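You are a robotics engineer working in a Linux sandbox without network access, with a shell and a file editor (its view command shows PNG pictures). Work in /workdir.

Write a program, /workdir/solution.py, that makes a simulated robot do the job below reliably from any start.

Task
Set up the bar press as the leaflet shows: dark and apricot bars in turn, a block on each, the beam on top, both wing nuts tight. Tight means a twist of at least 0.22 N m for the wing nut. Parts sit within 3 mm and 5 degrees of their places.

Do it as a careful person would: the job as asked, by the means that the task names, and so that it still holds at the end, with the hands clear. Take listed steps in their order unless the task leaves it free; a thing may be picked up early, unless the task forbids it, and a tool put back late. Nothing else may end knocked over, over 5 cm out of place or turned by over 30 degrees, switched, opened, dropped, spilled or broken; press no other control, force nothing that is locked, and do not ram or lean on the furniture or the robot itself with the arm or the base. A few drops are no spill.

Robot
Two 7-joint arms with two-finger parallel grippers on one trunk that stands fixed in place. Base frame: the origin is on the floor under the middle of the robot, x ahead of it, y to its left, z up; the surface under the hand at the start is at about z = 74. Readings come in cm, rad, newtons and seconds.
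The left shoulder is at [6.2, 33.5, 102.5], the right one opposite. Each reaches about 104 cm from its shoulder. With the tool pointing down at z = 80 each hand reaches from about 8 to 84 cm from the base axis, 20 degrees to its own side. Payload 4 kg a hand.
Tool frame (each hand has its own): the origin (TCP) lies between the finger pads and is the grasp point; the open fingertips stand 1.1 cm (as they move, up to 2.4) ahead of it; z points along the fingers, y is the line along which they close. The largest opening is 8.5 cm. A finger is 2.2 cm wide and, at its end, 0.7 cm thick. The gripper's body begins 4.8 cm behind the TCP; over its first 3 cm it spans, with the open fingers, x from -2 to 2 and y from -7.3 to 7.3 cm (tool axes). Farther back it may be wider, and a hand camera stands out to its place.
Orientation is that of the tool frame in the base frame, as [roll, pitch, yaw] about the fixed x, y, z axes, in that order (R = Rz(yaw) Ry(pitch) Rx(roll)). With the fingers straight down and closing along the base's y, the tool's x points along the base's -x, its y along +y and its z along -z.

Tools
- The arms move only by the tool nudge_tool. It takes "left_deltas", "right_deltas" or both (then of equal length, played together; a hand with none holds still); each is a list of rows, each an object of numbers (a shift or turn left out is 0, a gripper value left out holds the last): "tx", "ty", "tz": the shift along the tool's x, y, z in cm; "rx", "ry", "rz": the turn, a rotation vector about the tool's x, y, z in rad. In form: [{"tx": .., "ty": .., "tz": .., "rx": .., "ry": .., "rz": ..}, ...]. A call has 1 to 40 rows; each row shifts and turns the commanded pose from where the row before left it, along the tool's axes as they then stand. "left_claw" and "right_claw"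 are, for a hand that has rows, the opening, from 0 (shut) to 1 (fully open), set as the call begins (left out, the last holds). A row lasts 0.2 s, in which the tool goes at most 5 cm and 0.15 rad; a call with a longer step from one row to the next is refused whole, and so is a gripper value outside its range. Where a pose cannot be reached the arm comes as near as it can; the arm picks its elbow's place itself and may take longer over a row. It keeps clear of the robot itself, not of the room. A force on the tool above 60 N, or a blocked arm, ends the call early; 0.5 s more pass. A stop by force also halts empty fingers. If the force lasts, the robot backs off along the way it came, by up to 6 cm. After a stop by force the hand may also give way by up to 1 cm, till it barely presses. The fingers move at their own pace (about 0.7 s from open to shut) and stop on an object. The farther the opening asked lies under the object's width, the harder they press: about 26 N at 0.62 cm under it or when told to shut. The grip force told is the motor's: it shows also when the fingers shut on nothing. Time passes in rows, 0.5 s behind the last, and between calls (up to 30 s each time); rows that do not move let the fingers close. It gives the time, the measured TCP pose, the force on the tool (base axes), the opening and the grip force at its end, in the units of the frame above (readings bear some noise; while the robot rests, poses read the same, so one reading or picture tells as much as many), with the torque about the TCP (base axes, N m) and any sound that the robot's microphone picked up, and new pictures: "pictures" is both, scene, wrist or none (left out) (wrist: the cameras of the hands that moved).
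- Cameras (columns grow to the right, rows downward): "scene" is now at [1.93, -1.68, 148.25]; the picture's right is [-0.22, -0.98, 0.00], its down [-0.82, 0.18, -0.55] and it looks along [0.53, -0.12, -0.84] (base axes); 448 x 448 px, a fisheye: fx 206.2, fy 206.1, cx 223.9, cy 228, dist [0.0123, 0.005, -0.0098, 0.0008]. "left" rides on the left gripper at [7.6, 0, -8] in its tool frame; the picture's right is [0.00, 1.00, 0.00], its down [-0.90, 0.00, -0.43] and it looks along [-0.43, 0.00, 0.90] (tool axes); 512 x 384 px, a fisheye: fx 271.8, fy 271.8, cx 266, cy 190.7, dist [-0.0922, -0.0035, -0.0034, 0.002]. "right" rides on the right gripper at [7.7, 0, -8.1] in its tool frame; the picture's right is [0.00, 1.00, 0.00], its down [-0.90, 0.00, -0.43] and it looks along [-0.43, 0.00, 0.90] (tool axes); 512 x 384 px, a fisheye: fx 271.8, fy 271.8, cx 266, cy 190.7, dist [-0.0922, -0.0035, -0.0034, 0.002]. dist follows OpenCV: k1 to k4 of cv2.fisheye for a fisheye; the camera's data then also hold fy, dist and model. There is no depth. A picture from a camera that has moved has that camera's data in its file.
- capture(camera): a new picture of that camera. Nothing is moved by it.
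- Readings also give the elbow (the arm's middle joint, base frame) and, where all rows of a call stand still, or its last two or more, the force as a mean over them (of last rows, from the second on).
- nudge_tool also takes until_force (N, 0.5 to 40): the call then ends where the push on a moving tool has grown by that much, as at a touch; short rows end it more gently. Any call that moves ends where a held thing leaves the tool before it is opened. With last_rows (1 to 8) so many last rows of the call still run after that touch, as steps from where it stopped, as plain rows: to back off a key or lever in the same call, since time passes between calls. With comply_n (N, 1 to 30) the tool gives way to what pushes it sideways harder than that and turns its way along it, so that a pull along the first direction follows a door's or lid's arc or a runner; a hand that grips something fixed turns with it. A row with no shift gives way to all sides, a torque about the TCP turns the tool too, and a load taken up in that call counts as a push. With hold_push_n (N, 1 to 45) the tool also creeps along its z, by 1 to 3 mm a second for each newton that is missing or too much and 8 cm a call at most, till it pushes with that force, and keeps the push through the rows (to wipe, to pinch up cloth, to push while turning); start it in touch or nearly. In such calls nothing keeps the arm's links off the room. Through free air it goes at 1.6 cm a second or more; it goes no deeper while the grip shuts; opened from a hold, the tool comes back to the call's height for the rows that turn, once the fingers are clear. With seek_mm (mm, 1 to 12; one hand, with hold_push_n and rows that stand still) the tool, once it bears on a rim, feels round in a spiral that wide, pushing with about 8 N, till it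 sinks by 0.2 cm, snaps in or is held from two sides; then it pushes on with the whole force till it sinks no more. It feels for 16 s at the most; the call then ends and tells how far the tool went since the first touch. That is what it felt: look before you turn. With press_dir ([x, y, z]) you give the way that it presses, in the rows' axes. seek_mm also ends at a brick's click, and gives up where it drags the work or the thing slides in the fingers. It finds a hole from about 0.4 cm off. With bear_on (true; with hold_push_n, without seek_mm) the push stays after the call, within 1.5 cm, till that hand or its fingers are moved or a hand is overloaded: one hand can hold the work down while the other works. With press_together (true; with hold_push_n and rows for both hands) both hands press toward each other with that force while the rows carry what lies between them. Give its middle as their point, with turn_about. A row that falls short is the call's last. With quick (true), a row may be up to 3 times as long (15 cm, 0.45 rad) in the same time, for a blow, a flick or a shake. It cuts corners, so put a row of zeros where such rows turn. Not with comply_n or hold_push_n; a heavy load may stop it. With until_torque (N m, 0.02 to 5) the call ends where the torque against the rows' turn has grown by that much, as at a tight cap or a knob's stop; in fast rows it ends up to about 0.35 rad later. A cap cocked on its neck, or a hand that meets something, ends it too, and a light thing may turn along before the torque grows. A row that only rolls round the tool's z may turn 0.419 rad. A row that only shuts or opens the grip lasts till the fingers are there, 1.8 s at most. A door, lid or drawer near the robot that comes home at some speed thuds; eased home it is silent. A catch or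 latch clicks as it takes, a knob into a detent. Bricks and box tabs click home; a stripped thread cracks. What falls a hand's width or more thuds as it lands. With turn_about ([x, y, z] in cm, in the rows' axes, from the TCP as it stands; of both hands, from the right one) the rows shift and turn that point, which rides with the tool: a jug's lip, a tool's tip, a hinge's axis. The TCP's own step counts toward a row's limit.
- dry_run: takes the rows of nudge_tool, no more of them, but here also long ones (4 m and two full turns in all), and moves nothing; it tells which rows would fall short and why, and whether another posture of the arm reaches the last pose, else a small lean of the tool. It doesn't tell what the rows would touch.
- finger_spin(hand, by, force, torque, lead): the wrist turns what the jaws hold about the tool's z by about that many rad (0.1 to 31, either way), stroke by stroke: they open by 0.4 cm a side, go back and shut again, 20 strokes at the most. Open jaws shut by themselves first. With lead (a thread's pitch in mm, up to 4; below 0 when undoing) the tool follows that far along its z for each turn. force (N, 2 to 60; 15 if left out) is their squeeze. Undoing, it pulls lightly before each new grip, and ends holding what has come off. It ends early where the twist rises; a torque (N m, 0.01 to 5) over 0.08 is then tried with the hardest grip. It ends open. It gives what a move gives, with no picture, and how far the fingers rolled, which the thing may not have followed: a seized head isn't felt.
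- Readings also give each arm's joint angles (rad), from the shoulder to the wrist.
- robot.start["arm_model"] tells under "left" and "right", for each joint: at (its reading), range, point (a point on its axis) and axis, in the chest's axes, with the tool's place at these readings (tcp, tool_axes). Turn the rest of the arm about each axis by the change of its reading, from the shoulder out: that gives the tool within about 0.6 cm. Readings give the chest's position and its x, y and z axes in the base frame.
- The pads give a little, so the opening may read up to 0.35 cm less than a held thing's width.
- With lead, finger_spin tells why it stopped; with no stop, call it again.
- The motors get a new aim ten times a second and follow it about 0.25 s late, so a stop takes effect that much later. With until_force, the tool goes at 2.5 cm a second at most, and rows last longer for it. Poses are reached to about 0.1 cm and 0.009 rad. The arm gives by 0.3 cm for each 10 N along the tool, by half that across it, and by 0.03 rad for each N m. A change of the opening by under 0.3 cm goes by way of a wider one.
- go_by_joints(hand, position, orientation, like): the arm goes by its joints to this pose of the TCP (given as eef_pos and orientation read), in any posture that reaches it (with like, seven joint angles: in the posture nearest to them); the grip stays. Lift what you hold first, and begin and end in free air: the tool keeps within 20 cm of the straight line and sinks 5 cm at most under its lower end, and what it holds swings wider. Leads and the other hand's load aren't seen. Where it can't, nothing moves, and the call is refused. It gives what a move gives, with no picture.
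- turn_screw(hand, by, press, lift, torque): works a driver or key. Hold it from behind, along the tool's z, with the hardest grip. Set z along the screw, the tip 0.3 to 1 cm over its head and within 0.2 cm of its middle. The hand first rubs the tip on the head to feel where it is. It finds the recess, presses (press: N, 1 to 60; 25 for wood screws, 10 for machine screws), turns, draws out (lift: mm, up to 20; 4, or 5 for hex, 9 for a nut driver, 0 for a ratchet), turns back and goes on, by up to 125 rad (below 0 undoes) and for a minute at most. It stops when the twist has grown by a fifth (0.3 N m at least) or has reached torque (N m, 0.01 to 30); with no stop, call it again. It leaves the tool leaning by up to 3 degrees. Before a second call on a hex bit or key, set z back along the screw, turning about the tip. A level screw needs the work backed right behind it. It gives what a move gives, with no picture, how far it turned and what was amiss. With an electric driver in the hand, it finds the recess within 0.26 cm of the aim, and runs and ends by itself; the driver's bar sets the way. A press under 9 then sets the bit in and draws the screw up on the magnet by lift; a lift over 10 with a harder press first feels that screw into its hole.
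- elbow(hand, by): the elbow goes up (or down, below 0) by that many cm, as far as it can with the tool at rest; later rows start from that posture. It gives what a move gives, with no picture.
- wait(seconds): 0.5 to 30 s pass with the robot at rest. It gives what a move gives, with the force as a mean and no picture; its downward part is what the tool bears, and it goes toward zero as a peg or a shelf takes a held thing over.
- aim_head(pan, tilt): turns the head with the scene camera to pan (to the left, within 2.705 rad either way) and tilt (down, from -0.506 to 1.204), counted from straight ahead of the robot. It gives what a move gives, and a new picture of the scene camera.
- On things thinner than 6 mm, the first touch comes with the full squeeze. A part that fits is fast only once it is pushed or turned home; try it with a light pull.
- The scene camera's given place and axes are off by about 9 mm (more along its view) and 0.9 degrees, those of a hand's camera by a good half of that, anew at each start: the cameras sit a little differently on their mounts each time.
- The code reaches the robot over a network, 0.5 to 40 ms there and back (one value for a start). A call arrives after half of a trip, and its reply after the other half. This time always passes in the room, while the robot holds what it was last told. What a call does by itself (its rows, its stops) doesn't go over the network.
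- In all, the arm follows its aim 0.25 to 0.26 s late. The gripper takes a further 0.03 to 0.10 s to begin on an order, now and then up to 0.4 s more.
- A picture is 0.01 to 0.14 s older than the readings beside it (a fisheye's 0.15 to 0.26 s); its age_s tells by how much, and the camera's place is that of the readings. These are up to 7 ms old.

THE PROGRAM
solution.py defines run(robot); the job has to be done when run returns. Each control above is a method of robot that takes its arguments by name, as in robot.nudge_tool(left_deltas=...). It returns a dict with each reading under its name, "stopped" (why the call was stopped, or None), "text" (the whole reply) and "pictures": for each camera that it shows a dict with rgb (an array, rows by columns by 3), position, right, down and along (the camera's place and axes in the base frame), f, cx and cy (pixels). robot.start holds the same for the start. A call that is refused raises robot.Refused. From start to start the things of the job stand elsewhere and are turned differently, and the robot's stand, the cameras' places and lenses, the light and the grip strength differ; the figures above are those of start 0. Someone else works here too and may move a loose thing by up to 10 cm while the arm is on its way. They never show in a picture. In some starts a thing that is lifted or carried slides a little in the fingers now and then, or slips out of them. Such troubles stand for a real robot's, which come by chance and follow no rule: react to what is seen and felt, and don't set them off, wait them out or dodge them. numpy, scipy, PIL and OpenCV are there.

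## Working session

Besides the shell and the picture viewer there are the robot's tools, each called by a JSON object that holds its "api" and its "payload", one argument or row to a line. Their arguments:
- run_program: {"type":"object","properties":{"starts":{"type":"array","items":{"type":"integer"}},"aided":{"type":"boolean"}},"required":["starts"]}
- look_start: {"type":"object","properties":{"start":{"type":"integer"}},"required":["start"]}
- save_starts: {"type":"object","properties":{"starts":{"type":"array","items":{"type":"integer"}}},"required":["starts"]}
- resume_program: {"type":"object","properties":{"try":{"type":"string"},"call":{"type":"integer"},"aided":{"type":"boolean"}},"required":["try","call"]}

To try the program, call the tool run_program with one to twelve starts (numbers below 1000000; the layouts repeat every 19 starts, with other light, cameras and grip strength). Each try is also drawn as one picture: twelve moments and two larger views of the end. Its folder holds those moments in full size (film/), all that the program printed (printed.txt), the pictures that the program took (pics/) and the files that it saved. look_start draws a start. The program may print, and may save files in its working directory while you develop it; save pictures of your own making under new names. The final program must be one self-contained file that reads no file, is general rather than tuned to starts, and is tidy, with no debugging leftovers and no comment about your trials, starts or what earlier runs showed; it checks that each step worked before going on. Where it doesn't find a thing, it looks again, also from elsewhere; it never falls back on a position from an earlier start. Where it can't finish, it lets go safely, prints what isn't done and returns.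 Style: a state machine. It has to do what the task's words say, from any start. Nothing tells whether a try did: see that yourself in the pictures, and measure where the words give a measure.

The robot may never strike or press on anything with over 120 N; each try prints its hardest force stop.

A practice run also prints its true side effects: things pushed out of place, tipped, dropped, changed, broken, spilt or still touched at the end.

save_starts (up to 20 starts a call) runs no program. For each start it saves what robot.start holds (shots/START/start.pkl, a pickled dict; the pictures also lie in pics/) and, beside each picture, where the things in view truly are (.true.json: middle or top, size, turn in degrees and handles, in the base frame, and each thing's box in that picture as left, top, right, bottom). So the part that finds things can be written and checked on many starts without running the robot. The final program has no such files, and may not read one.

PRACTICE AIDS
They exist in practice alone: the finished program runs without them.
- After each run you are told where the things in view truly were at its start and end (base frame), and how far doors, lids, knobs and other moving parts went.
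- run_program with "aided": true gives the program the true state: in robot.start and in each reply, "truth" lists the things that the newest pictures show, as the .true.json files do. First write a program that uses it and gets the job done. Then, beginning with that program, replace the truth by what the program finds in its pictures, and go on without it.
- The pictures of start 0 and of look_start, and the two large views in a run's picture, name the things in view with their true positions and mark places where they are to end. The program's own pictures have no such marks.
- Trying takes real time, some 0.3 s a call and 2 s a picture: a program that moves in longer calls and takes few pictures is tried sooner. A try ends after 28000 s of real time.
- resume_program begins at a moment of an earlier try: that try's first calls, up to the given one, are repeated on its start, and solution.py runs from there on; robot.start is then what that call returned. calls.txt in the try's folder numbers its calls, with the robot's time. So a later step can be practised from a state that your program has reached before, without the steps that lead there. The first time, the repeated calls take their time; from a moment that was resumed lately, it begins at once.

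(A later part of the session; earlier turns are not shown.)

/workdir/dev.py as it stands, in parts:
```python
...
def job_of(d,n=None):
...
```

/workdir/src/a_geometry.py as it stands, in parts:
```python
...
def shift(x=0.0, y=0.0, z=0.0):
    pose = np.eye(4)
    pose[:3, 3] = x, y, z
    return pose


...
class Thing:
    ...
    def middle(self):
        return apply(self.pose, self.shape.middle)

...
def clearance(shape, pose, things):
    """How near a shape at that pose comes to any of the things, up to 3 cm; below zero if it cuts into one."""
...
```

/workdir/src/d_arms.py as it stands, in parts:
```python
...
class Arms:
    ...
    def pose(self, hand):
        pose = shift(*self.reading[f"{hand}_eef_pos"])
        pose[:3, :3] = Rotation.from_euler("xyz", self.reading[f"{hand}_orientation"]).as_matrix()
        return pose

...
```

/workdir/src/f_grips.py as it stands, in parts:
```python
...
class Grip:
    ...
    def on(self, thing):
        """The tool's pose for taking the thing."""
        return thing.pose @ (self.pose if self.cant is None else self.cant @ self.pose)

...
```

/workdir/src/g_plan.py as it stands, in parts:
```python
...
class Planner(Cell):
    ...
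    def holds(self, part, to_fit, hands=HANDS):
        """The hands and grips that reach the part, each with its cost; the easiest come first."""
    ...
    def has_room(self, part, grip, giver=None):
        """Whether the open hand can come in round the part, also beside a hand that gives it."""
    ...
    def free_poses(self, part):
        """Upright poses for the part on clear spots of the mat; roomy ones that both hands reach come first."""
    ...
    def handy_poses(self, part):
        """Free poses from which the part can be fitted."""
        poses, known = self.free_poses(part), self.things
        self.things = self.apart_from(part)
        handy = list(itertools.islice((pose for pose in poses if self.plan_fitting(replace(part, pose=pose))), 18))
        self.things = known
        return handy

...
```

View /workdir/v/a.png

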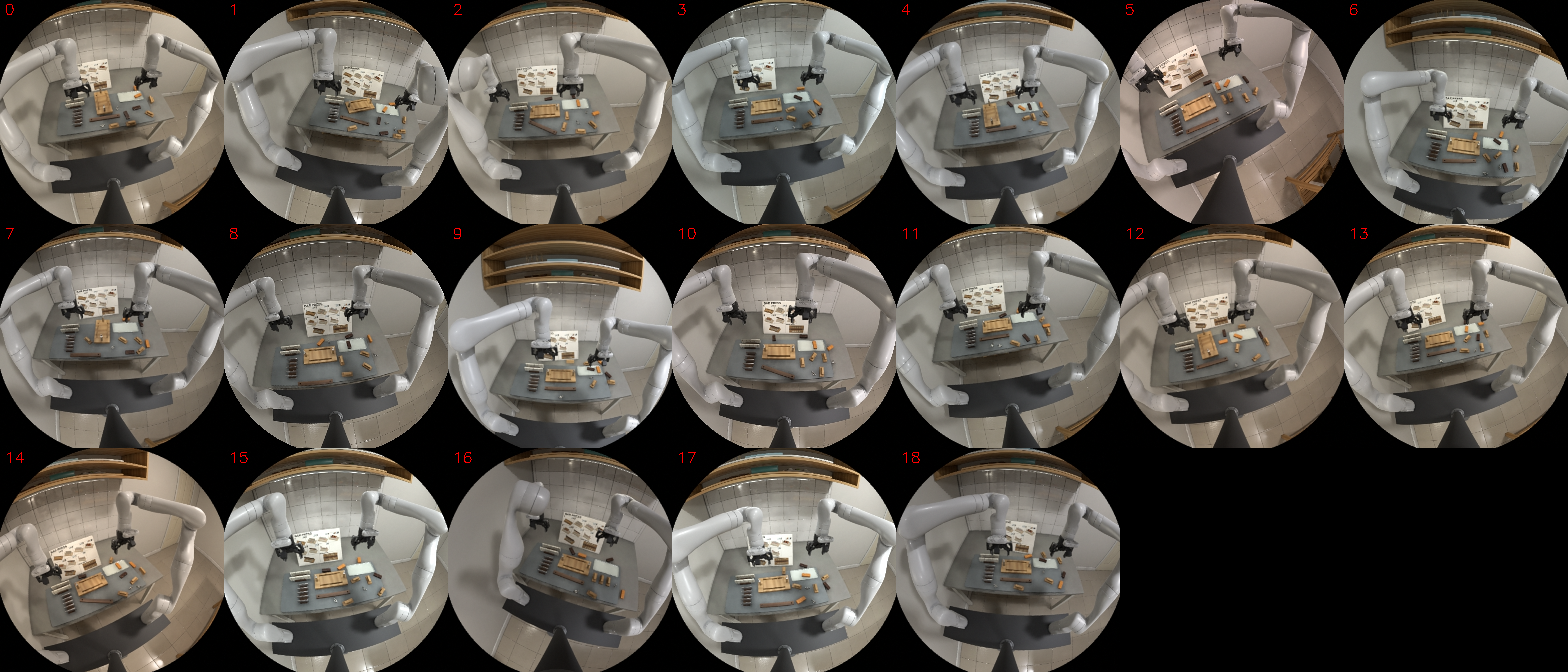

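```bash
cd /workdir; F='INJECT|SETBACK|plan |locate|dragged|lost|examined|set down|closed|taker|inspect'; for s in 38 41; do echo == $s; grep -E "$F" runs/035_start$s/log.txt | grep -v "outside\|blocked" | sed 's/\], (.*$/]/; s/  */ /g' | cut -c1-170 | head -62; done
```

```text
== 38
[117s #46] inspect wall left [0.6 0.64] moved by [ 0.08 -0.05 0. ]
[117s #46] plan fit left 1.0 0.01 at [63.49 20.71 78.1 ] tilt 0.0 grip [ 0. -0. 5.02] [-0. 0. -1.]
[132s #53] closed [0.19 0.06 0.09] [0.6 0.1 0.5] 1.03 40.7
[134s #54] INJECT m
[142s #60] SETBACK align the wall has slipped out of the fingers
[143s #61] lost at [62.22 6.25 92.07]
[169s #80] locate wall 1 [(11, 1.8, 0.86, 3.13, 0.0, [63.8, 11.6, 77.1]), (4, 1.8, 0.86, 3.13, 0.0, [63.8, 11.6, 77.1]), (12, 1.8, 0.86, 3.13, 0.0, [63.8, 11.6, 77.1])]
[169s #80] plan hand over left 4.4 4.185 at [63.77 11.64 77.06] tilt 85.258 grip [ 4. -1.92 2.2 ] [-0. 1. -0.]
[213s #87] closed [-0.08 -0.1 0.05] [ 0.5 -0.1 0.3] 4.41 40.6
[236s #98] examined 3 0.844 [-0.03 0. 0. ] [-0. -0. -0.]
[236s #98] plan hand over left 4.4 3.04 at [45.92 -1.24 94.66] tilt 44.13 grip [ 3.96 -1.87 2.2 ] [ 0. 1. -0.]
[245s #99] taker 1.593 [ 0. -0. 5.02] [-0. 0. -1.] [ 0. 0.69 -0.72]
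[260s #106] closed [0.07 0.05 0.19] [ 0.2 -1. -0.2] 1.05 40.8
[280s #119] examined 3 0.646 [ 0.05 -0. -0.14] [ 0. -0. 0.]
[280s #119] plan fit right 1.0 0.01 at [42.22 1.82 94.45] tilt 45.871 grip [0.02 0. 4.69] [ 0. -0. -1.]
[335s #152] inspect wall left [0.6 0.62] moved by [-0.04 -0.07 0. ]
[335s #152] plan fit left 1.0 0.261 at [68.22 20.49 78.1 ] tilt 0.0 grip [0.21 0. 5.01] [-0.12 0. -0.99]
[351s #159] closed [-0.05 0.01 -0.03] [-0.7 0.5 -0.4] 0.99 40.7
[353s #160] INJECT l
[358s #165] SETBACK align the wall has slipped out of the fingers
[359s #166] lost at [68.21 20.02 86.76]
[382s #185] locate wall 0 [(2, 1.9, 0.87, 3.45, 0.0, [76.3, 21.6, 74.5]), (5, 1.9, 0.87, 3.44, 0.0, [76.3, 21.6, 74.5]), (1, 1.9, 0.86, 3.45, 0.0, [76.3, 21.6, 74.5])]
[382s #185] plan drag left 0.0 0.327 at [76.32 21.57 74.51] tilt 89.447 grip [-0. 2.97 2.23] [ 0. -1. -0.01]
[438s #190] dragged [0. 3. 0.] [-1.4 -0.4 4. ] 
[463s #209] locate wall 0 [(2, 2.06, 0.89, 3.92, 0.0, [76.1, 27.6, 74.6]), (0, 2.06, 0.89, 3.92, 0.0, [76.1, 27.6, 74.6]), (1, 2.06, 0.88, 3.91, 0.0, [76.1, 27.6, 74.6])]
[463s #209] plan drag left 0.0 0.133 at [76.13 27.58 74.56] tilt 88.377 grip [0.01 2.97 2.28] [-0. -1. -0.03]
[516s #214] dragged [0. 3. 0.] [ 0. -0.6 2.3] 
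[543s #233] locate wall 0 [(5, 2.06, 0.91, 3.8, 0.0, [76.0, 33.6, 74.6]), (1, 2.05, 0.92, 3.79, 0.0, [76.0, 33.6, 74.6]), (6, 2.05, 0.91, 3.8, 0.0, [76.0, 33.6, 74.6])]
[543s #233] plan drag left 0.0 1.29 at [76.02 33.61 74.59] tilt 89.629 grip [0.52 2.88 1.71] [-0.21 -0.96 0.2 ]
[592s #238] dragged [2.12 2.12 0. ] [-1.3 -2.5 7.3] 
[616s #257] locate wall 0 [(1, 2.05, 0.92, 3.76, 0.0, [80.3, 38.0, 74.5]), (0, 2.05, 0.92, 3.76, 0.0, [80.3, 38.0, 74.5]), (3, 2.05, 0.92, 3.76, 0.0, [80.3, 38.0, 74.5])]
[616s #257] plan drag left 0.0 1.29 at [80.28 38.03 74.54] tilt 88.941 grip [-0.5 2.86 1.74] [ 0.21 -0.96 0.19]
[659s #262] dragged [0. 3. 0.] [-0.5 -1.4 2.7] 
== 41
[111s #46] inspect wall left [0.62 0.64] moved by [-0. -0.08 0. ]
[111s #46] plan fit left 1.0 0.002 at [56.4 30.93 78.1 ] tilt 0.0 grip [-0. 0. 5.02] [ 0. 0. -1.]
[126s #53] closed [ 0.1 -0.07 0.04] [-0.3 -0.2 0.5] 1.02 28.0
[138s #57] SETBACK align the wall has slipped out of the fingers
[140s #58] lost at [47.3 5.72 81.89]
[165s #77] locate wall 2 [(0, 1.36, 0.8, 1.87, 0.0, [47.3, 5.8, 79.5]), (1, -0.6, 0.25, 0.49, 0.0, [56.2, 6.1, 78.8]), (10, -0.65, -0.21, 1.87, 0.0, [66.2, 12.1, 81.9])]
[165s #77] plan fit right 1.0 0.06 at [47.27 5.77 79.46] tilt 3.166 grip [-0. 0. 5.02] [ 0. 0. -1.]
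[212s #85] closed [-0.01 0.05 0.1 ] [ 1.2 0.5 -0.7] 1.01 27.6
[255s #114] inspect wall left [0.63 0.66] moved by [-0.04 -0.03 0. ]
[255s #114] plan fit left 1.0 0.002 at [61.17 30.97 78.1 ] tilt 0.0 grip [-0. 0. 5.02] [ 0. 0. -1.]
[270s #121] closed [ 0.11 -0.04 -0.06] [0.3 0.6 1.3] 1.04 27.7
[314s #150] inspect plate left [0.9 0.93] moved by [-0.04 -0.02 0. ]
[314s #150] plan fit left 0.3 0.002 at [49.56 28.55 77.6 ] tilt 0.0 grip [-0. 0. 4.21] [ 0. 0. -1.]
[326s #157] closed [-0.01 0.02 0.05] [ 0.3 -0.1 0.4] 0.3 22.5
[328s #158] INJECT l
[333s #163] SETBACK align the plate has slipped out of the fingers
[334s #164] lost at [49.24 27.05 86.5 ]
[360s #183] locate plate 0 [(11, 1.8, 0.84, 3.18, 0.0, [51.7, 28.1, 76.3]), (0, 1.8, 0.84, 3.19, 0.0, [51.7, 28.1, 76.3]), (3, 1.8, 0.84, 3.19, 0.0, [51.7, 28.1, 76.3])]
[360s #183] plan drag left 0.0 0.0 at [51.7 28.06 76.29] tilt 62.663 grip [ 0.02 -2.33 3.01] [-0.01 0.89 -0.46]
[411s #188] dragged [0. 3. 0.] [-0.2 -0.5 -0.1] 
[434s #207] locate plate 1 [(10, 2.05, 0.92, 3.76, 0.0, [52.0, 30.2, 75.5]), (9, 2.04, 0.91, 3.77, 0.0, [52.0, 30.2, 75.5]), (11, 2.04, 0.91, 3.76, 0.0, [52.0, 30.2, 75.5
[434s #207] plan drag left 0.0 0.0 at [51.97 30.2 75.52] tilt 89.227 grip [-0.02 -2.59 1.83] [ 0.01 1. -0.01]
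[486s #212] dragged [0. 3. 0.] [-0.4 -0.9 4.3] 
[512s #231] locate plate 1 [(2, 2.27, 0.96, 4.35, 0.0, [51.9, 36.0, 75.5]), (12, 2.27, 0.96, 4.35, 0.0, [51.9, 36.0, 75.5]), (8, 2.26, 0.96, 4.35, 0.0, [51.9, 36.0, 75.5]
[512s #231] plan hand over left 3.6 5.108 at [51.91 35.96 75.54] tilt 89.383 grip [-3. 2.28 1.8 ] [ 0. -1. 0.]
[556s #238] closed [-0.04 -0.14 0.1 ] [-0.3 0.8 2.3] 3.66 28.0
[580s #250] examined 3 0.858 [0.05 0. 0.01] [ 0. 0. -0.]
[580s #250] plan hand over left 3.6 3.222 at [38.94 -1.55 94.34] tilt 135.985 grip [-3.09 2.19 1.8 ] [-0. -1. 0.]
[594s #251] taker 1.534 [ 0.2 -0. 4.19] [-0.12 0. -0.99] [-0.13 0.69 -0.71]
[606s #258] closed [ 0.09 0.02 -0.08] [ 0.2 -0.9 0.9] 0.33 22.9
[631s #271] examined 3 0.875 [-0.04 -0. -0.01] [ 0. -0.01 0. ]
[631s #271] plan fit right 0.3 0.127 at [42. 1.75 94.3 ] tilt 46.42 grip [0.33 0. 4.25] [-0.11 -0. -0.99]
[675s #295] inspect plate left [0.45 0.91] moved by [-0.46 0.31 0. ]
[675s #295] plan fit left 0.3 0.079 at [45.75 28.88 77.6 ] tilt 0.0 grip [ 0. -0. 4.21] [-0. 0. -1.]
[690s #302] closed [0.01 0.03 0.09] [0.3 0.4 0.1] 0.27 22.7
[692s #303] INJECT m
[701s #309] SETBACK align the plate has slipped out of the fingers
[702s #310] lost at [50.93 12.43 91.34]
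[726s #329] locate plate 2 [(12, 1.56, 0.83, 2.44, 0.0, [49.3, 17.1, 79.6]), (8, 1.47, 0.71, 2.55, 0.0, [49.1, 17.5, 79.7]), (7, 1.47, 0.71, 2.54, 0.0, [49.1, 17.5, 79.7]
[726s #329] plan drag left 0.0 1.498 at [49.31 17.08 79.61] tilt 0.178 grip [-0.72 0.01 5.94] [ 0.29 -0. -0.96]
[772s #334] dragged [-1.15 2.77 0. ] [0. 0.6 0.7] 
[800s #353] locate plate 1 [(1, 2.09, 0.96, 3.78, 0.0, [48.9, 18.3, 77.9]), (5, 2.09, 0.96, 3.78, 0.0, [48.9, 18.3, 77.9]), (2, 2.09, 0.96, 3.78, 0.0, [48.9, 18.3, 77.9])
[800s #353] plan drag right 0.0 1.493 at [48.87 18.31 77.94] tilt 89.342 grip [-0.53 -2.49 2.34] [ 0.22 0.95 -0.22]
[859s #359] dragged [1.15 2.77 0. ] [-0.8 0.5 -0.7] 
[889s #379] locate plate 1 [(10, 2.03, 0.96, 3.54, 0.0, [48.8, 21.1, 75.5]), (6, 2.02, 0.96, 3.54, 0.0, [48.8, 21.1, 75.5]), (8, 2.02, 0.96, 3.54, 0.0, [48.8, 21.1, 75.5]
[889s #379] plan drag right 0.0 0.088 at [48.82 21.15 75.48] tilt 89.307 grip [-0. -2.62 1.83] [ 0. 1. -0.01]
[948s #385] dragged [-3. 0. 0.] [1.7 0.8 5.6] 
[978s #405] locate plate 1 [(6, 2.1, 0.95, 3.83, 0.0, [43.1, 21.3, 75.5]), (10, 2.1, 0.95, 3.83, 0.0, [43.1, 21.3, 75.5]), (5, 2.1, 0.95, 3.83, 0.0, [43.1, 21.3, 75.5])]
[978s #405] plan drag right 0.0 0.083 at [43.14 21.32 75.5 ] tilt 89.829 grip [-0.01 2.62 1.81] [ 0. -1. -0.]
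[1034s #411] dragged [3. 0. 0.] [-1. 0. 2.8] 
[1063s #431] locate plate 0 [(7, 2.02, 0.97, 3.49, 0.0, [48.7, 21.1, 75.5]), (6, 2.02, 0.97, 3.49, 0.0, [48.7, 21.1, 75.5]), (0, 2.02, 0.97, 3.48, 0.0, [48.7, 21.1, 75.5]
[1063s #431] plan drag right 0.0 0.091 at [48.66 21.07 75.49] tilt 89.349 grip [ 0.01 -2.62 1.83] [-0. 1. -0.01]
[1122s #437] dragged [-3. 0. 0.] [ 1.8 -0.1 3.6] 
[1153s #458] locate plate 0 [(5, 2.12, 0.96, 3.88, 0.0, [43.0, 21.1, 75.5]), (7, 2.12, 0.96, 3.87, 0.0, [43.0, 21.1, 75.5]), (4, 2.12, 0.96, 3.87, 0.0, [43.0, 21.1, 75.5]
[1153s #458] plan drag right 0.0 0.083 at [43. 21.13 75.53] tilt 88.983 grip [-0. 2.63 1.85] [ 0. -1. -0.02]
[1211s #464] dragged [3. 0. 0.] [-1.6 -0.7 4.9] 
[1241s #484] locate plate 0 [(0, 1.96, 0.96, 3.33, 0.0, [48.7, 20.9, 75.5]), (6, 1.96, 0.96, 3.33, 0.0, [48.7, 20.9, 75.5]), (1, 1.96, 0.96, 3.32, 0.0, [48.7, 20.9, 75.5]
[1241s #484] plan drag right 0.0 0.087 at [48.7 20.92 75.49] tilt 89.711 grip [-0.02 -2.64 1.81] [ 0.01 1. -0.01]
[1300s #490] dragged [-3. 0. 0.] [ 0.6 -0.3 4. ] 
[1331s #511] locate plate 0 [(5, 2.11, 0.96, 3.83, 0.0, [43.1, 21.0, 75.5]), (6, 2.11, 0.96, 3.83, 0.0, [43.1, 21.0, 75.5]), (9, 2.1, 0.95, 3.83, 0.0, [43.1, 21.0, 75.5])
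[1331s #511] plan drag right 0.0 0.08 at [43.06 21.03 75.5 ] tilt 89.806 grip [-0.01 2.61 1.81] [ 0. -1. -0.]
[1387s #517] dragged [3. 0. 0.] [-0.6 -0.1 4.9] 
```

```bash
cd /workdir; F='INJECT|SETBACK|plan |locate|dragged|lost|examined|set down|taker'; for s in 42 43 46 49; do echo == $s; grep -E "$F" runs/035_start$s/log.txt | grep -v "outside\|blocked" | sed 's/\], (.*$/]/; s/  */ /g; s/\]), (.*$/]/' | cut -c1-150 | head -44 | tail -n +3; done
```

```text
== 42
[238s #116] plan fit right 0.3 0.004 at [44.39 18.51 77.6 ] tilt 0.0 grip [ 0. -0. 4.21] [-0. 0. -1.]
[250s #124] INJECT m
[258s #130] SETBACK align the plate has slipped out of the fingers
[260s #131] lost at [59.13 4. 91.31]
[290s #151] locate plate 3 [(3, 1.28, 0.83, 1.5, 0.0, [51.7, 19.1, 78.5]
[290s #151] plan drag left 0.0 0.0 at [51.7 19.13 78.54] tilt 0.012 grip [-0. -0. 6.04] [ 0. 0. -1.]
[341s #156] dragged [3. 0. 0.] [-1. 0.4 0.4] 
[366s #175] locate plate 0 [(3, 1.23, 0.62, 2.06, 0.0, [53.4, 19.5, 78.1]
[366s #175] SETBACK search there is no way to take the plate
[426s #196] locate plate 0 [(0, 1.3, 0.7, 1.99, 0.0, [53.4, 19.5, 78.1]
[426s #196] SETBACK search there is no way to take the plate
[501s #226] SETBACK inspect there is no way to take the plate
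[535s #247] locate plate 0 [(0, 1.35, 0.66, 2.3, 0.0, [53.5, 19.5, 78.2]
[535s #247] SETBACK search there is no way to take the plate
[595s #268] locate plate 0 [(1, 1.33, 0.69, 2.13, 0.0, [53.4, 19.5, 78.1]
[595s #268] SETBACK search there is no way to take the plate
[654s #289] locate plate 0 [(5, 1.35, 0.64, 2.35, 0.0, [53.5, 19.5, 78.2]
[654s #289] SETBACK search there is no way to take the plate
[727s #319] SETBACK inspect there is no way to take the plate
[762s #340] locate plate 0 [(1, 1.31, 0.7, 2.04, 0.0, [53.4, 19.5, 78.0]
[762s #340] SETBACK search there is no way to take the plate
[818s #361] locate plate 0 [(8, 1.35, 0.72, 2.1, 0.0, [53.4, 19.5, 78.0]
[818s #361] SETBACK search there is no way to take the plate
[876s #382] locate plate 0 [(10, 1.35, 0.73, 2.07, 0.0, [53.4, 19.5, 78.1]
[876s #382] SETBACK search there is no way to take the plate
[948s #412] SETBACK inspect there is no way to take the plate
[980s #433] locate plate 0 [(3, 1.34, 0.64, 2.33, 0.0, [53.5, 19.5, 78.3]
[980s #433] SETBACK search there is no way to take the plate
[1040s #454] locate plate 0 [(1, 1.34, 0.64, 2.33, 0.0, [53.5, 19.5, 78.3]
[1040s #454] SETBACK search there is no way to take the plate
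== 43
[138s #61] SETBACK align the wall has slipped out of the fingers
[139s #62] lost at [43.66 18.49 91.83]
[162s #81] locate wall 0 [(3, 2.02, 0.94, 3.6, 0.0, [44.2, 22.3, 79.2]
[162s #81] plan hand over left 4.4 4.099 at [44.24 22.32 79.18] tilt 81.582 grip [-3.67 1.9 2.2 ] [-0.17 -0.98 0. ]
[228s #100] examined 3 0.896 [-0.03 -0. -0.01] [-0. -0. 0.]
[228s #100] plan hand over left 4.4 2.929 at [38.16 -0.83 95.1 ] tilt 135.527 grip [-3.66 1.82 2.2 ] [-0.17 -0.98 0. ]
[240s #102] taker 1.482 [ 0.21 -0. 5.01] [-0.12 0. -0.99] [-0.12 0.67 -0.73]
[278s #122] examined 3 0.698 [ 0.04 -0. -0.01] [-0. -0.01 -0. ]
[278s #122] plan fit right 1.0 0.137 at [41.83 2.15 94.04] tilt 45.635 grip [ 0.13 -0. 5.08] [-0.11 0. -0.99]
[327s #148] plan fit left 1.0 0.001 at [52.69 26.07 78.1 ] tilt 0.0 grip [-0. 0. 5.02] [ 0. 0. -1.]
[345s #157] INJECT a
[357s #163] SETBACK align the wall has slipped out of the fingers
[358s #164] lost at [44.33 3. 83.54]
[380s #183] locate wall 1 [(3, 1.47, 0.81, 2.23, 0.0, [44.3, 3.0, 79.5]
[380s #183] plan fit right 1.0 0.062 at [44.31 3.03 79.49] tilt 3.342 grip [-0. 0. 5.02] [ 0. 0. -1.]
[465s #218] plan fit right 0.3 0.183 at [40.9 23.96 77.6 ] tilt 0.0 grip [ 0. -0. 4.21] [-0. 0. -1.]
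[514s #249] plan fit right 0.3 0.273 at [37.5 24. 77.6] tilt 0.0 grip [ 0. -0. 4.21] [-0. 0. -1.]
[526s #257] INJECT h
[528s #258] SETBACK align the right arm was stopped in row 7 (right hand): the held thing left the tool; the commanded pose is now the measured one
[529s #259] lost at [38.06 20.83 89.18]
[557s #279] locate plate 0 [(10, 1.93, 0.96, 3.24, 0.0, [35.9, 24.4, 77.2]
[557s #279] plan drag right 0.0 0.32 at [35.91 24.36 77.21] tilt 81.488 grip [-0. -2.58 2.19] [ 0. 0.99 -0.15]
[612s #285] dragged [3. 0. 0.] [ 0.5 0.4 -0.2] 
[641s #305] locate plate 0 [(10, 1.79, 0.95, 2.81, 0.0, [35.9, 24.4, 77.2]
[641s #305] plan drag right 0.0 0.32 at [35.91 24.35 77.17] tilt 80.951 grip [-0.02 2.57 2.21] [ 0.01 -0.99 -0.16]
[698s #311] dragged [3. 0. 0.] [ 0.1 0.4 -0.3] 
[728s #331] locate plate 0 [(10, 1.79, 0.95, 2.82, 0.0, [35.9, 24.4, 77.2]
[728s #331] plan drag right 0.0 0.32 at [35.92 24.36 77.17] tilt 80.792 grip [ 0.03 -2.59 2.22] [-0.01 0.99 -0.16]
[779s #337] dragged [2.77 1.15 0. ] [-0.4 -0.4 0.1] 
[808s #357] locate plate 0 [(2, 1.8, 0.96, 2.78, 0.0, [35.9, 24.4, 77.2]
[808s #357] plan drag right 0.0 0.32 at [35.94 24.39 77.18] tilt 80.301 grip [-0.02 2.58 2.24] [ 0.01 -0.99 -0.17]
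[860s #363] dragged [3. 0. 0.] [-0.1 -1.1 -0.3] 
[889s #383] locate plate 0 [(0, 1.76, 0.95, 2.7, 0.0, [36.0, 24.4, 77.2]
[889s #383] plan drag right 0.0 0.32 at [35.95 24.4 77.16] tilt 79.709 grip [ 0.02 -2.56 2.26] [-0.01 0.98 -0.18]
[946s #389] dragged [2.77 1.15 0. ] [0.5 0.1 0. ] 
[976s #409] locate plate 0 [(2, 1.84, 0.97, 2.9, 0.0, [36.0, 24.5, 77.2]
[976s #409] plan drag right 0.0 0.32 at [35.98 24.49 77.18] tilt 81.969 grip [-0.01 2.58 2.16] [ 0. -0.99 -0.14]
[1026s #415] dragged [3. 0. 0.] [0.1 0.6 0. ] 
[1055s #435] locate plate 0 [(3, 1.82, 0.96, 2.88, 0.0, [36.0, 24.5, 77.1]
[1055s #435] plan drag right 0.0 0.32 at [36. 24.5 77.14] tilt 80.607 grip [-0.02 2.59 2.23] [ 0.01 -0.99 -0.16]
[1112s #441] dragged [2.77 1.15 0. ] [-1. -0.3 0.2] 
[1141s #461] locate plate 0 [(0, 1.78, 0.95, 2.79, 0.0, [36.0, 24.5, 77.1]
== 46
[190s #94] INJECT m
[198s #100] SETBACK align the wall has slipped out of the fingers
[199s #101] lost at [46.42 6.96 92.11]
[221s #120] locate wall 1 [(2, 1.38, 0.64, 2.47, 0.0, [46.6, 16.0, 80.0]
[221s #120] plan fit right 1.0 0.003 at [46.6 15.97 79.99] tilt 0.105 grip [-0. 0. 5.02] [ 0. 0. -1.]
[316s #158] plan fit left 0.3 0.308 at [39.59 28.56 77.6 ] tilt 0.0 grip [-0. 0. 4.21] [ 0. 0. -1.]
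[329s #166] INJECT m
[337s #172] SETBACK align the plate has slipped out of the fingers
[338s #173] lost at [40.95 14.63 91.38]
[363s #192] locate plate 2 [(2, 2.13, 0.98, 3.86, 0.0, [39.5, 28.4, 77.0]
[363s #192] plan drag left 0.0 0.33 at [39.52 28.43 76.97] tilt 88.734 grip [0.01 2.64 1.86] [-0. -1. -0.02]
[413s #197] dragged [3. 0. 0.] [ 0.1 -0.6 2.8] 
[439s #216] locate plate 0 [(6, 2.14, 0.95, 3.98, 0.0, [42.0, 28.5, 76.2]
[439s #216] plan drag left 0.0 0.293 at [42.05 28.53 76.21] tilt 65.96 grip [0. 2.39 2.87] [-0. -0.91 -0.41]
[493s #221] dragged [0. 3. 0.] [ 0.6 0. -0.2] 
[516s #240] locate plate 0 [(11, 2.1, 0.95, 3.82, 0.0, [42.4, 28.6, 75.5]
[516s #240] plan drag left 0.0 0.323 at [42.38 28.61 75.53] tilt 89.551 grip [0.01 2.62 1.82] [-0. -1. -0.01]
[565s #245] dragged [0. 3. 0.] [ 0. -1.2 5.5] 
[593s #264] locate plate 0 [(5, 2.19, 0.96, 4.1, 0.0, [42.4, 34.2, 75.6]
[593s #264] plan hand over left 3.6 5.363 at [42.44 34.23 75.56] tilt 88.164 grip [-3. 2.28 1.8 ] [ 0. -1. 0.]
[637s #271] SETBACK pick the plate is not between the fingers
[666s #292] locate plate 1 [(4, 2.19, 0.94, 4.15, 0.0, [41.1, 34.1, 75.5]
[666s #292] plan hand over left 3.6 5.481 at [41.13 34.06 75.55] tilt 89.327 grip [ 3. -2.28 1.8 ] [ 0. 1. -0.]
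[715s #301] SETBACK examine the left arm was stopped in row 11 (left hand): the held thing left the tool; the commanded pose is now the measured one
[716s #302] lost at [43.45 28.43 88.96]
[758s #330] plan fit right 0.3 0.444 at [35.22 28.52 77.6 ] tilt 0.0 grip [ 0. -0. 4.21] [-0. 0. -1.]
[817s #366] plan fit right 0.3 0.485 at [31.86 28.41 77.6 ] tilt 0.0 grip [ 0. -0. 4.21] [-0. 0. -1.]
[830s #374] SETBACK pick the plate has slipped out of the fingers
[831s #375] lost at [31.89 28.51 81.03]
[871s #399] locate plate 0 [(1, 2.1, 0.95, 3.83, 0.0, [42.2, 32.0, 75.5]
[871s #399] plan hand over left 3.6 5.538 at [42.23 32.04 75.53] tilt 89.661 grip [3. 2.28 1.8 ] [ 0. -1. 0.]
[938s #417] examined 3 0.865 [ 0.06 0. -0.05] [-0. -0. -0.]
[938s #417] plan hand over left 3.6 3.224 at [38.97 -1.46 94.4 ] tilt 44.302 grip [3.2 2.12 1.8 ] [-0. -1. 0.]
[950s #418] taker 1.517 [-0.2 0. 4.19] [ 0.12 0. -0.99] [-0.13 0.69 -0.71]
[988s #438] examined 3 0.712 [-0.02 0. 0.05] [ 0. 0. -0.]
[988s #438] plan fit right 0.3 0.14 at [41.97 1.89 94.19] tilt 46.302 grip [-0.23 -0. 4.37] [ 0.12 0. -0.99]
[988s #438] INJECT m
[1000s #444] SETBACK align the plate has slipped out of the fingers
[1001s #445] lost at [41.86 9.66 91.22]
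[1028s #465] locate plate 2 [(0, 1.4, 0.8, 2.01, 0.0, [41.8, 9.6, 79.6]
== 49
[144s #61] SETBACK align the wall has slipped out of the fingers
[145s #62] lost at [45.21 38.66 85.58]
[169s #81] locate wall 0 [(1, 1.75, 0.77, 3.29, 0.0, [45.3, 39.0, 77.7]
[169s #81] plan fit left 1.0 0.066 at [45.28 39.03 77.68] tilt 0.202 grip [ 0. -0. 5.02] [-0. 0. -1.]
[246s #111] plan fit left 1.0 0.18 at [71.11 26.57 78.1 ] tilt 0.0 grip [-0. 0. 5.02] [ 0. 0. -1.]
[264s #119] INJECT f
[269s #121] SETBACK align the left arm did not get where it should
[289s #133] examined 3 0.807 [ 0.2 0. -0.01] [-0. -0. 0.]
[289s #133] plan fit left 1.0 0.204 at [41.95 -1.99 93.91] tilt 45.584 grip [ 0.23 -0. 5.08] [-0. 0. -1.]
[335s #159] plan fit left 0.3 0.005 at [56.25 24.12 77.6 ] tilt 0.0 grip [-0. 0. 4.21] [ 0. 0. -1.]
[349s #167] INJECT m
[357s #173] SETBACK align the plate has slipped out of the fingers
[358s #174] lost at [60.61 9.43 91.47]
[384s #193] locate plate 1 [(2, 1.97, 0.91, 3.53, 0.0, [60.2, 17.1, 75.6]
[384s #193] plan set down left 3.6 1.794 at [60.21 17.08 75.59] tilt 88.899 grip [ 0. -2.28 1.8 ] [-0. 1. -0.]
[452s #205] set down [-0.11 0.01 0.08] [43.93 12.46 75.66] -0.019
[462s #213] plan set down right 3.6 1.169 at [45.34 13.46 75.63] tilt 91.101 grip [-0. -2.28 1.8 ] [ 0. 1. -0.]
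[511s #221] SETBACK pick the plate is not between the fingers
[544s #244] locate plate 0 [(8, 2.19, 0.96, 4.12, 0.0, [43.8, 12.5, 75.6]
[544s #244] plan hand over right 3.6 5.117 at [43.82 12.5 75.61] tilt 89.871 grip [ 3. -2.28 1.8 ] [-0. 1. -0.]
[621s #264] examined 3 0.753 [-0.03 -0. -0.02] [-0. 0. 0.]
[621s #264] plan hand over right 3.6 3.233 at [45.32 1.6 94.45] tilt 136.1 grip [ 3.15 -2.13 1.8 ] [-0. 1. -0.]
[632s #265] taker 1.721 [-0.2 0. 4.19] [ 0.12 -0. -0.99] [-0.39 -0.64 -0.66]
[671s #285] examined 3 0.988 [ 0.06 -0. -0.05] [ 0. -0.01 0. ]
[671s #285] plan fit left 0.3 0.156 at [42.01 -1.76 94.28] tilt 46.143 grip [-0.2 0. 4.24] [ 0.13 -0. -0.99]
```

```bash
cd /workdir; for f in runs/035_start*/log.txt; do grep -A6 -E "plan (hand over|set down) [a-z]+ 3.6" $f | grep -E "hover|at grip|closed|SETBACK" | grep -v taker | sed "s/  */ /g" | cut -c1-110 | sed "s|^|${f:14:2} |"; done | head -60; cat > /tmp/p.py <<'Q'
exec(open('/workdir/dev.py').read())
job=job_of('runs/035_start38',191); p=job.part; print(p.middle,p.pose[:3,:3]); 
print([(t.name,t.middle.round(1).tolist()) for t in job.things if t.name in('leaflet','mat')])
H=job.holds(p,False); print(len(H))
for hand,g,c in H[:12]:
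    tool=g.on(p); print(hand,g.width,round(c,2),tool[:3,2],job.has_room(p,g),[(t.name,round(clearance(g.hand(.45),shift(z=.1)@tool,[t]),2)) for t in job.things if clearance(g.hand(.45),shift(z=.1)@tool,[t])<0.2])
t0=time.time(); print(len(job.handy_poses(p)),time.time()-t0, len(job.free_poses(p)))
Q
python /tmp/p.py
```

```text
40 [732s #337] hover 0.865 [ 0.1 -0.01 0. ] False
40 [738s #339] at grip [-0.18 -0.01 0.09] [ 0.3 -0.6 -0.3] 
40 [739s #340] closed [-0.09 0.06 0.1 ] [-1.1 -0.9 -0.4] 3.63 41.6
40 [779s #356] hover 0.522 [0.02 0.01 0.03]
40 [782s #358] at grip [-0.09 -0.06 -0.02] [ 0. -0.3 0.5] 
40 [783s #359] closed [ 0. -0.04 -0.08] [0.7 0. 0. ] 0.32 36.5
41 [549s #235] hover 0.93 [-0.08 0.04 0. ] False
41 [555s #237] at grip [-0.02 -0.13 0.16] [ 0. 0.1 -0.2] 
41 [556s #238] closed [-0.04 -0.14 0.1 ] [-0.3 0.8 2.3] 3.66 28.0
41 [602s #255] hover 0.219 [ 0. -0.04 -0.01]
41 [605s #257] at grip [0.1 0.09 0.01] [0.3 0.1 0.1] 
41 [606s #258] closed [ 0.09 0.02 -0.08] [ 0.2 -0.9 0.9] 0.33 22.9
44 [408s #186] SETBACK pick the left arm was stopped in row 25 (left hand): the arm was blocked; the commanded po
44 [412s #190] SETBACK recover the left arm was stopped in row 2 (left hand): the arm was blocked; the commanded 
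44 [416s #194] SETBACK recover the left arm was stopped in row 2 (left hand): the arm was blocked (forearm on som
46 [630s #268] hover 0.93 [-0.01 0.05 0. ] False
46 [636s #270] at grip [-0.05 0.12 0.18] [-0.1 0.3 -0.5] 
46 [637s #271] closed [-0.02 -0.06 -0.21] [ 0.7 -0.5 9.1] 0.0 18.1
46 [637s #271] SETBACK pick the plate is not between the fingers
46 [704s #296] hover 0.939 [-0.02 0.04 0. ] False
46 [709s #298] at grip [-0.11 -0.01 0.2 ] [-0.3 -0.5 0.6] 
46 [710s #299] closed [-0.12 -0.08 0.1 ] [0.5 0.2 4.2] 3.61 27.8
46 [715s #301] SETBACK examine the left arm was stopped in row 11 (left hand): the held thing left the tool; the 
46 [909s #403] hover 0.978 [-0.03 0.04 0. ] False
46 [915s #405] at grip [-0.17 -0. 0.23] [0.4 0.6 1.7] 
46 [916s #406] closed [-0.14 0.04 0.11] [-1.2 0.6 5. ] 3.63 27.9
46 [958s #422] hover 0.928 [-0.04 -0.04 -0.02]
46 [962s #424] at grip [-0. 0.01 -0.13] [ 0.2 -0.8 -0.3] 
46 [963s #425] closed [-0. -0.02 -0.13] [ 0.4 -0.3 -0.1] 0.28 22.8
49 [429s #198] hover 0.952 [0.01 0.06 0. ] False
49 [435s #200] at grip [-0.09 0.1 0.23] [-0.9 0. 1.9] 
49 [437s #201] closed [-0.17 0.14 0.1 ] [0.1 0.4 2.4] 3.6 27.9
49 [504s #218] hover 0.942 [-0.02 0.05 0. ] False
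49 [510s #220] at grip [0.11 0.01 0.18] [0.2 1. 0.8] 
49 [511s #221] closed [ 0.15 0.18 -0.18] [ 0.9 -0.7 5.1] 0.0 18.0
49 [511s #221] SETBACK pick the plate is not between the fingers
49 [589s #249] hover 0.942 [-0.03 0.05 0. ] False
49 [595s #251] at grip [0.09 0.07 0.17] [-0.3 0.7 0.2] 
49 [596s #252] closed [0.12 0.04 0.13] [-0.8 -1.2 0.9] 3.58 27.8
49 [641s #269] hover 0.767 [-0. 0.02 -0.01]
49 [644s #271] at grip [ 0.05 0.01 -0.09] [ 0.3 -0.2 -0.2] 
49 [645s #272] closed [ 0.05 -0.03 -0.1 ] [0.2 1.1 0. ] 0.28 22.9
[76.32 27.57 74.51] [[ 0.14 -0.01  0.99]
 [ 0.99  0.   -0.14]
 [-0.    1.    0.01]]
[('leaflet', [90.7, 4.7, 85.5]), ('mat', [53.4, -4.1, 74.7])]
18
left 4.4 0.1 [ 0.01 -0.   -1.  ] False [('leaflet', np.float64(-0.0)), ('mat', np.float64(-0.2))]
left 4.4 0.1 [ 0.01 -0.   -1.  ] False [('leaflet', np.float64(-0.0)), ('mat', np.float64(-0.2))]
left 4.4 0.26 [ 0.03  0.17 -0.98] False [('table', np.float64(0.1)), ('leaflet', np.float64(-0.39)), ('mat', np.float64(-0.21))]
left 4.4 0.26 [ 0.03  0.17 -0.98] False [('table', np.float64(0.1)), ('leaflet', np.float64(-0.39)), ('mat', np.float64(-0.21))]
left 4.4 0.41 [-0.02 -0.17 -0.98] False [('table', np.float64(0.09)), ('mat', np.float64(-0.19))]
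left 4.4 0.41 [-0.02 -0.17 -0.98] False [('table', np.float64(0.09)), ('mat', np.float64(-0.19))]
left 4.4 1.07 [ 0.01 -0.   -1.  ] False [('leaflet', np.float64(-0.46)), ('mat', np.float64(-0.62))]
left 4.4 1.07 [ 0.01 -0.   -1.  ] False [('leaflet', np.float64(-0.46)), ('mat', np.float64(-0.62))]
left 4.4 1.17 [ 0.01 -0.   -1.  ] True []
left 4.4 1.17 [ 0.01 -0.   -1.  ] True []
left 4.4 1.27 [ 0.03  0.17 -0.98] False [('table', np.float64(0.09))]
left 4.4 1.27 [ 0.03  0.17 -0.98] False [('table', np.float64(0.09))]
18 0.9214458465576172 35
```

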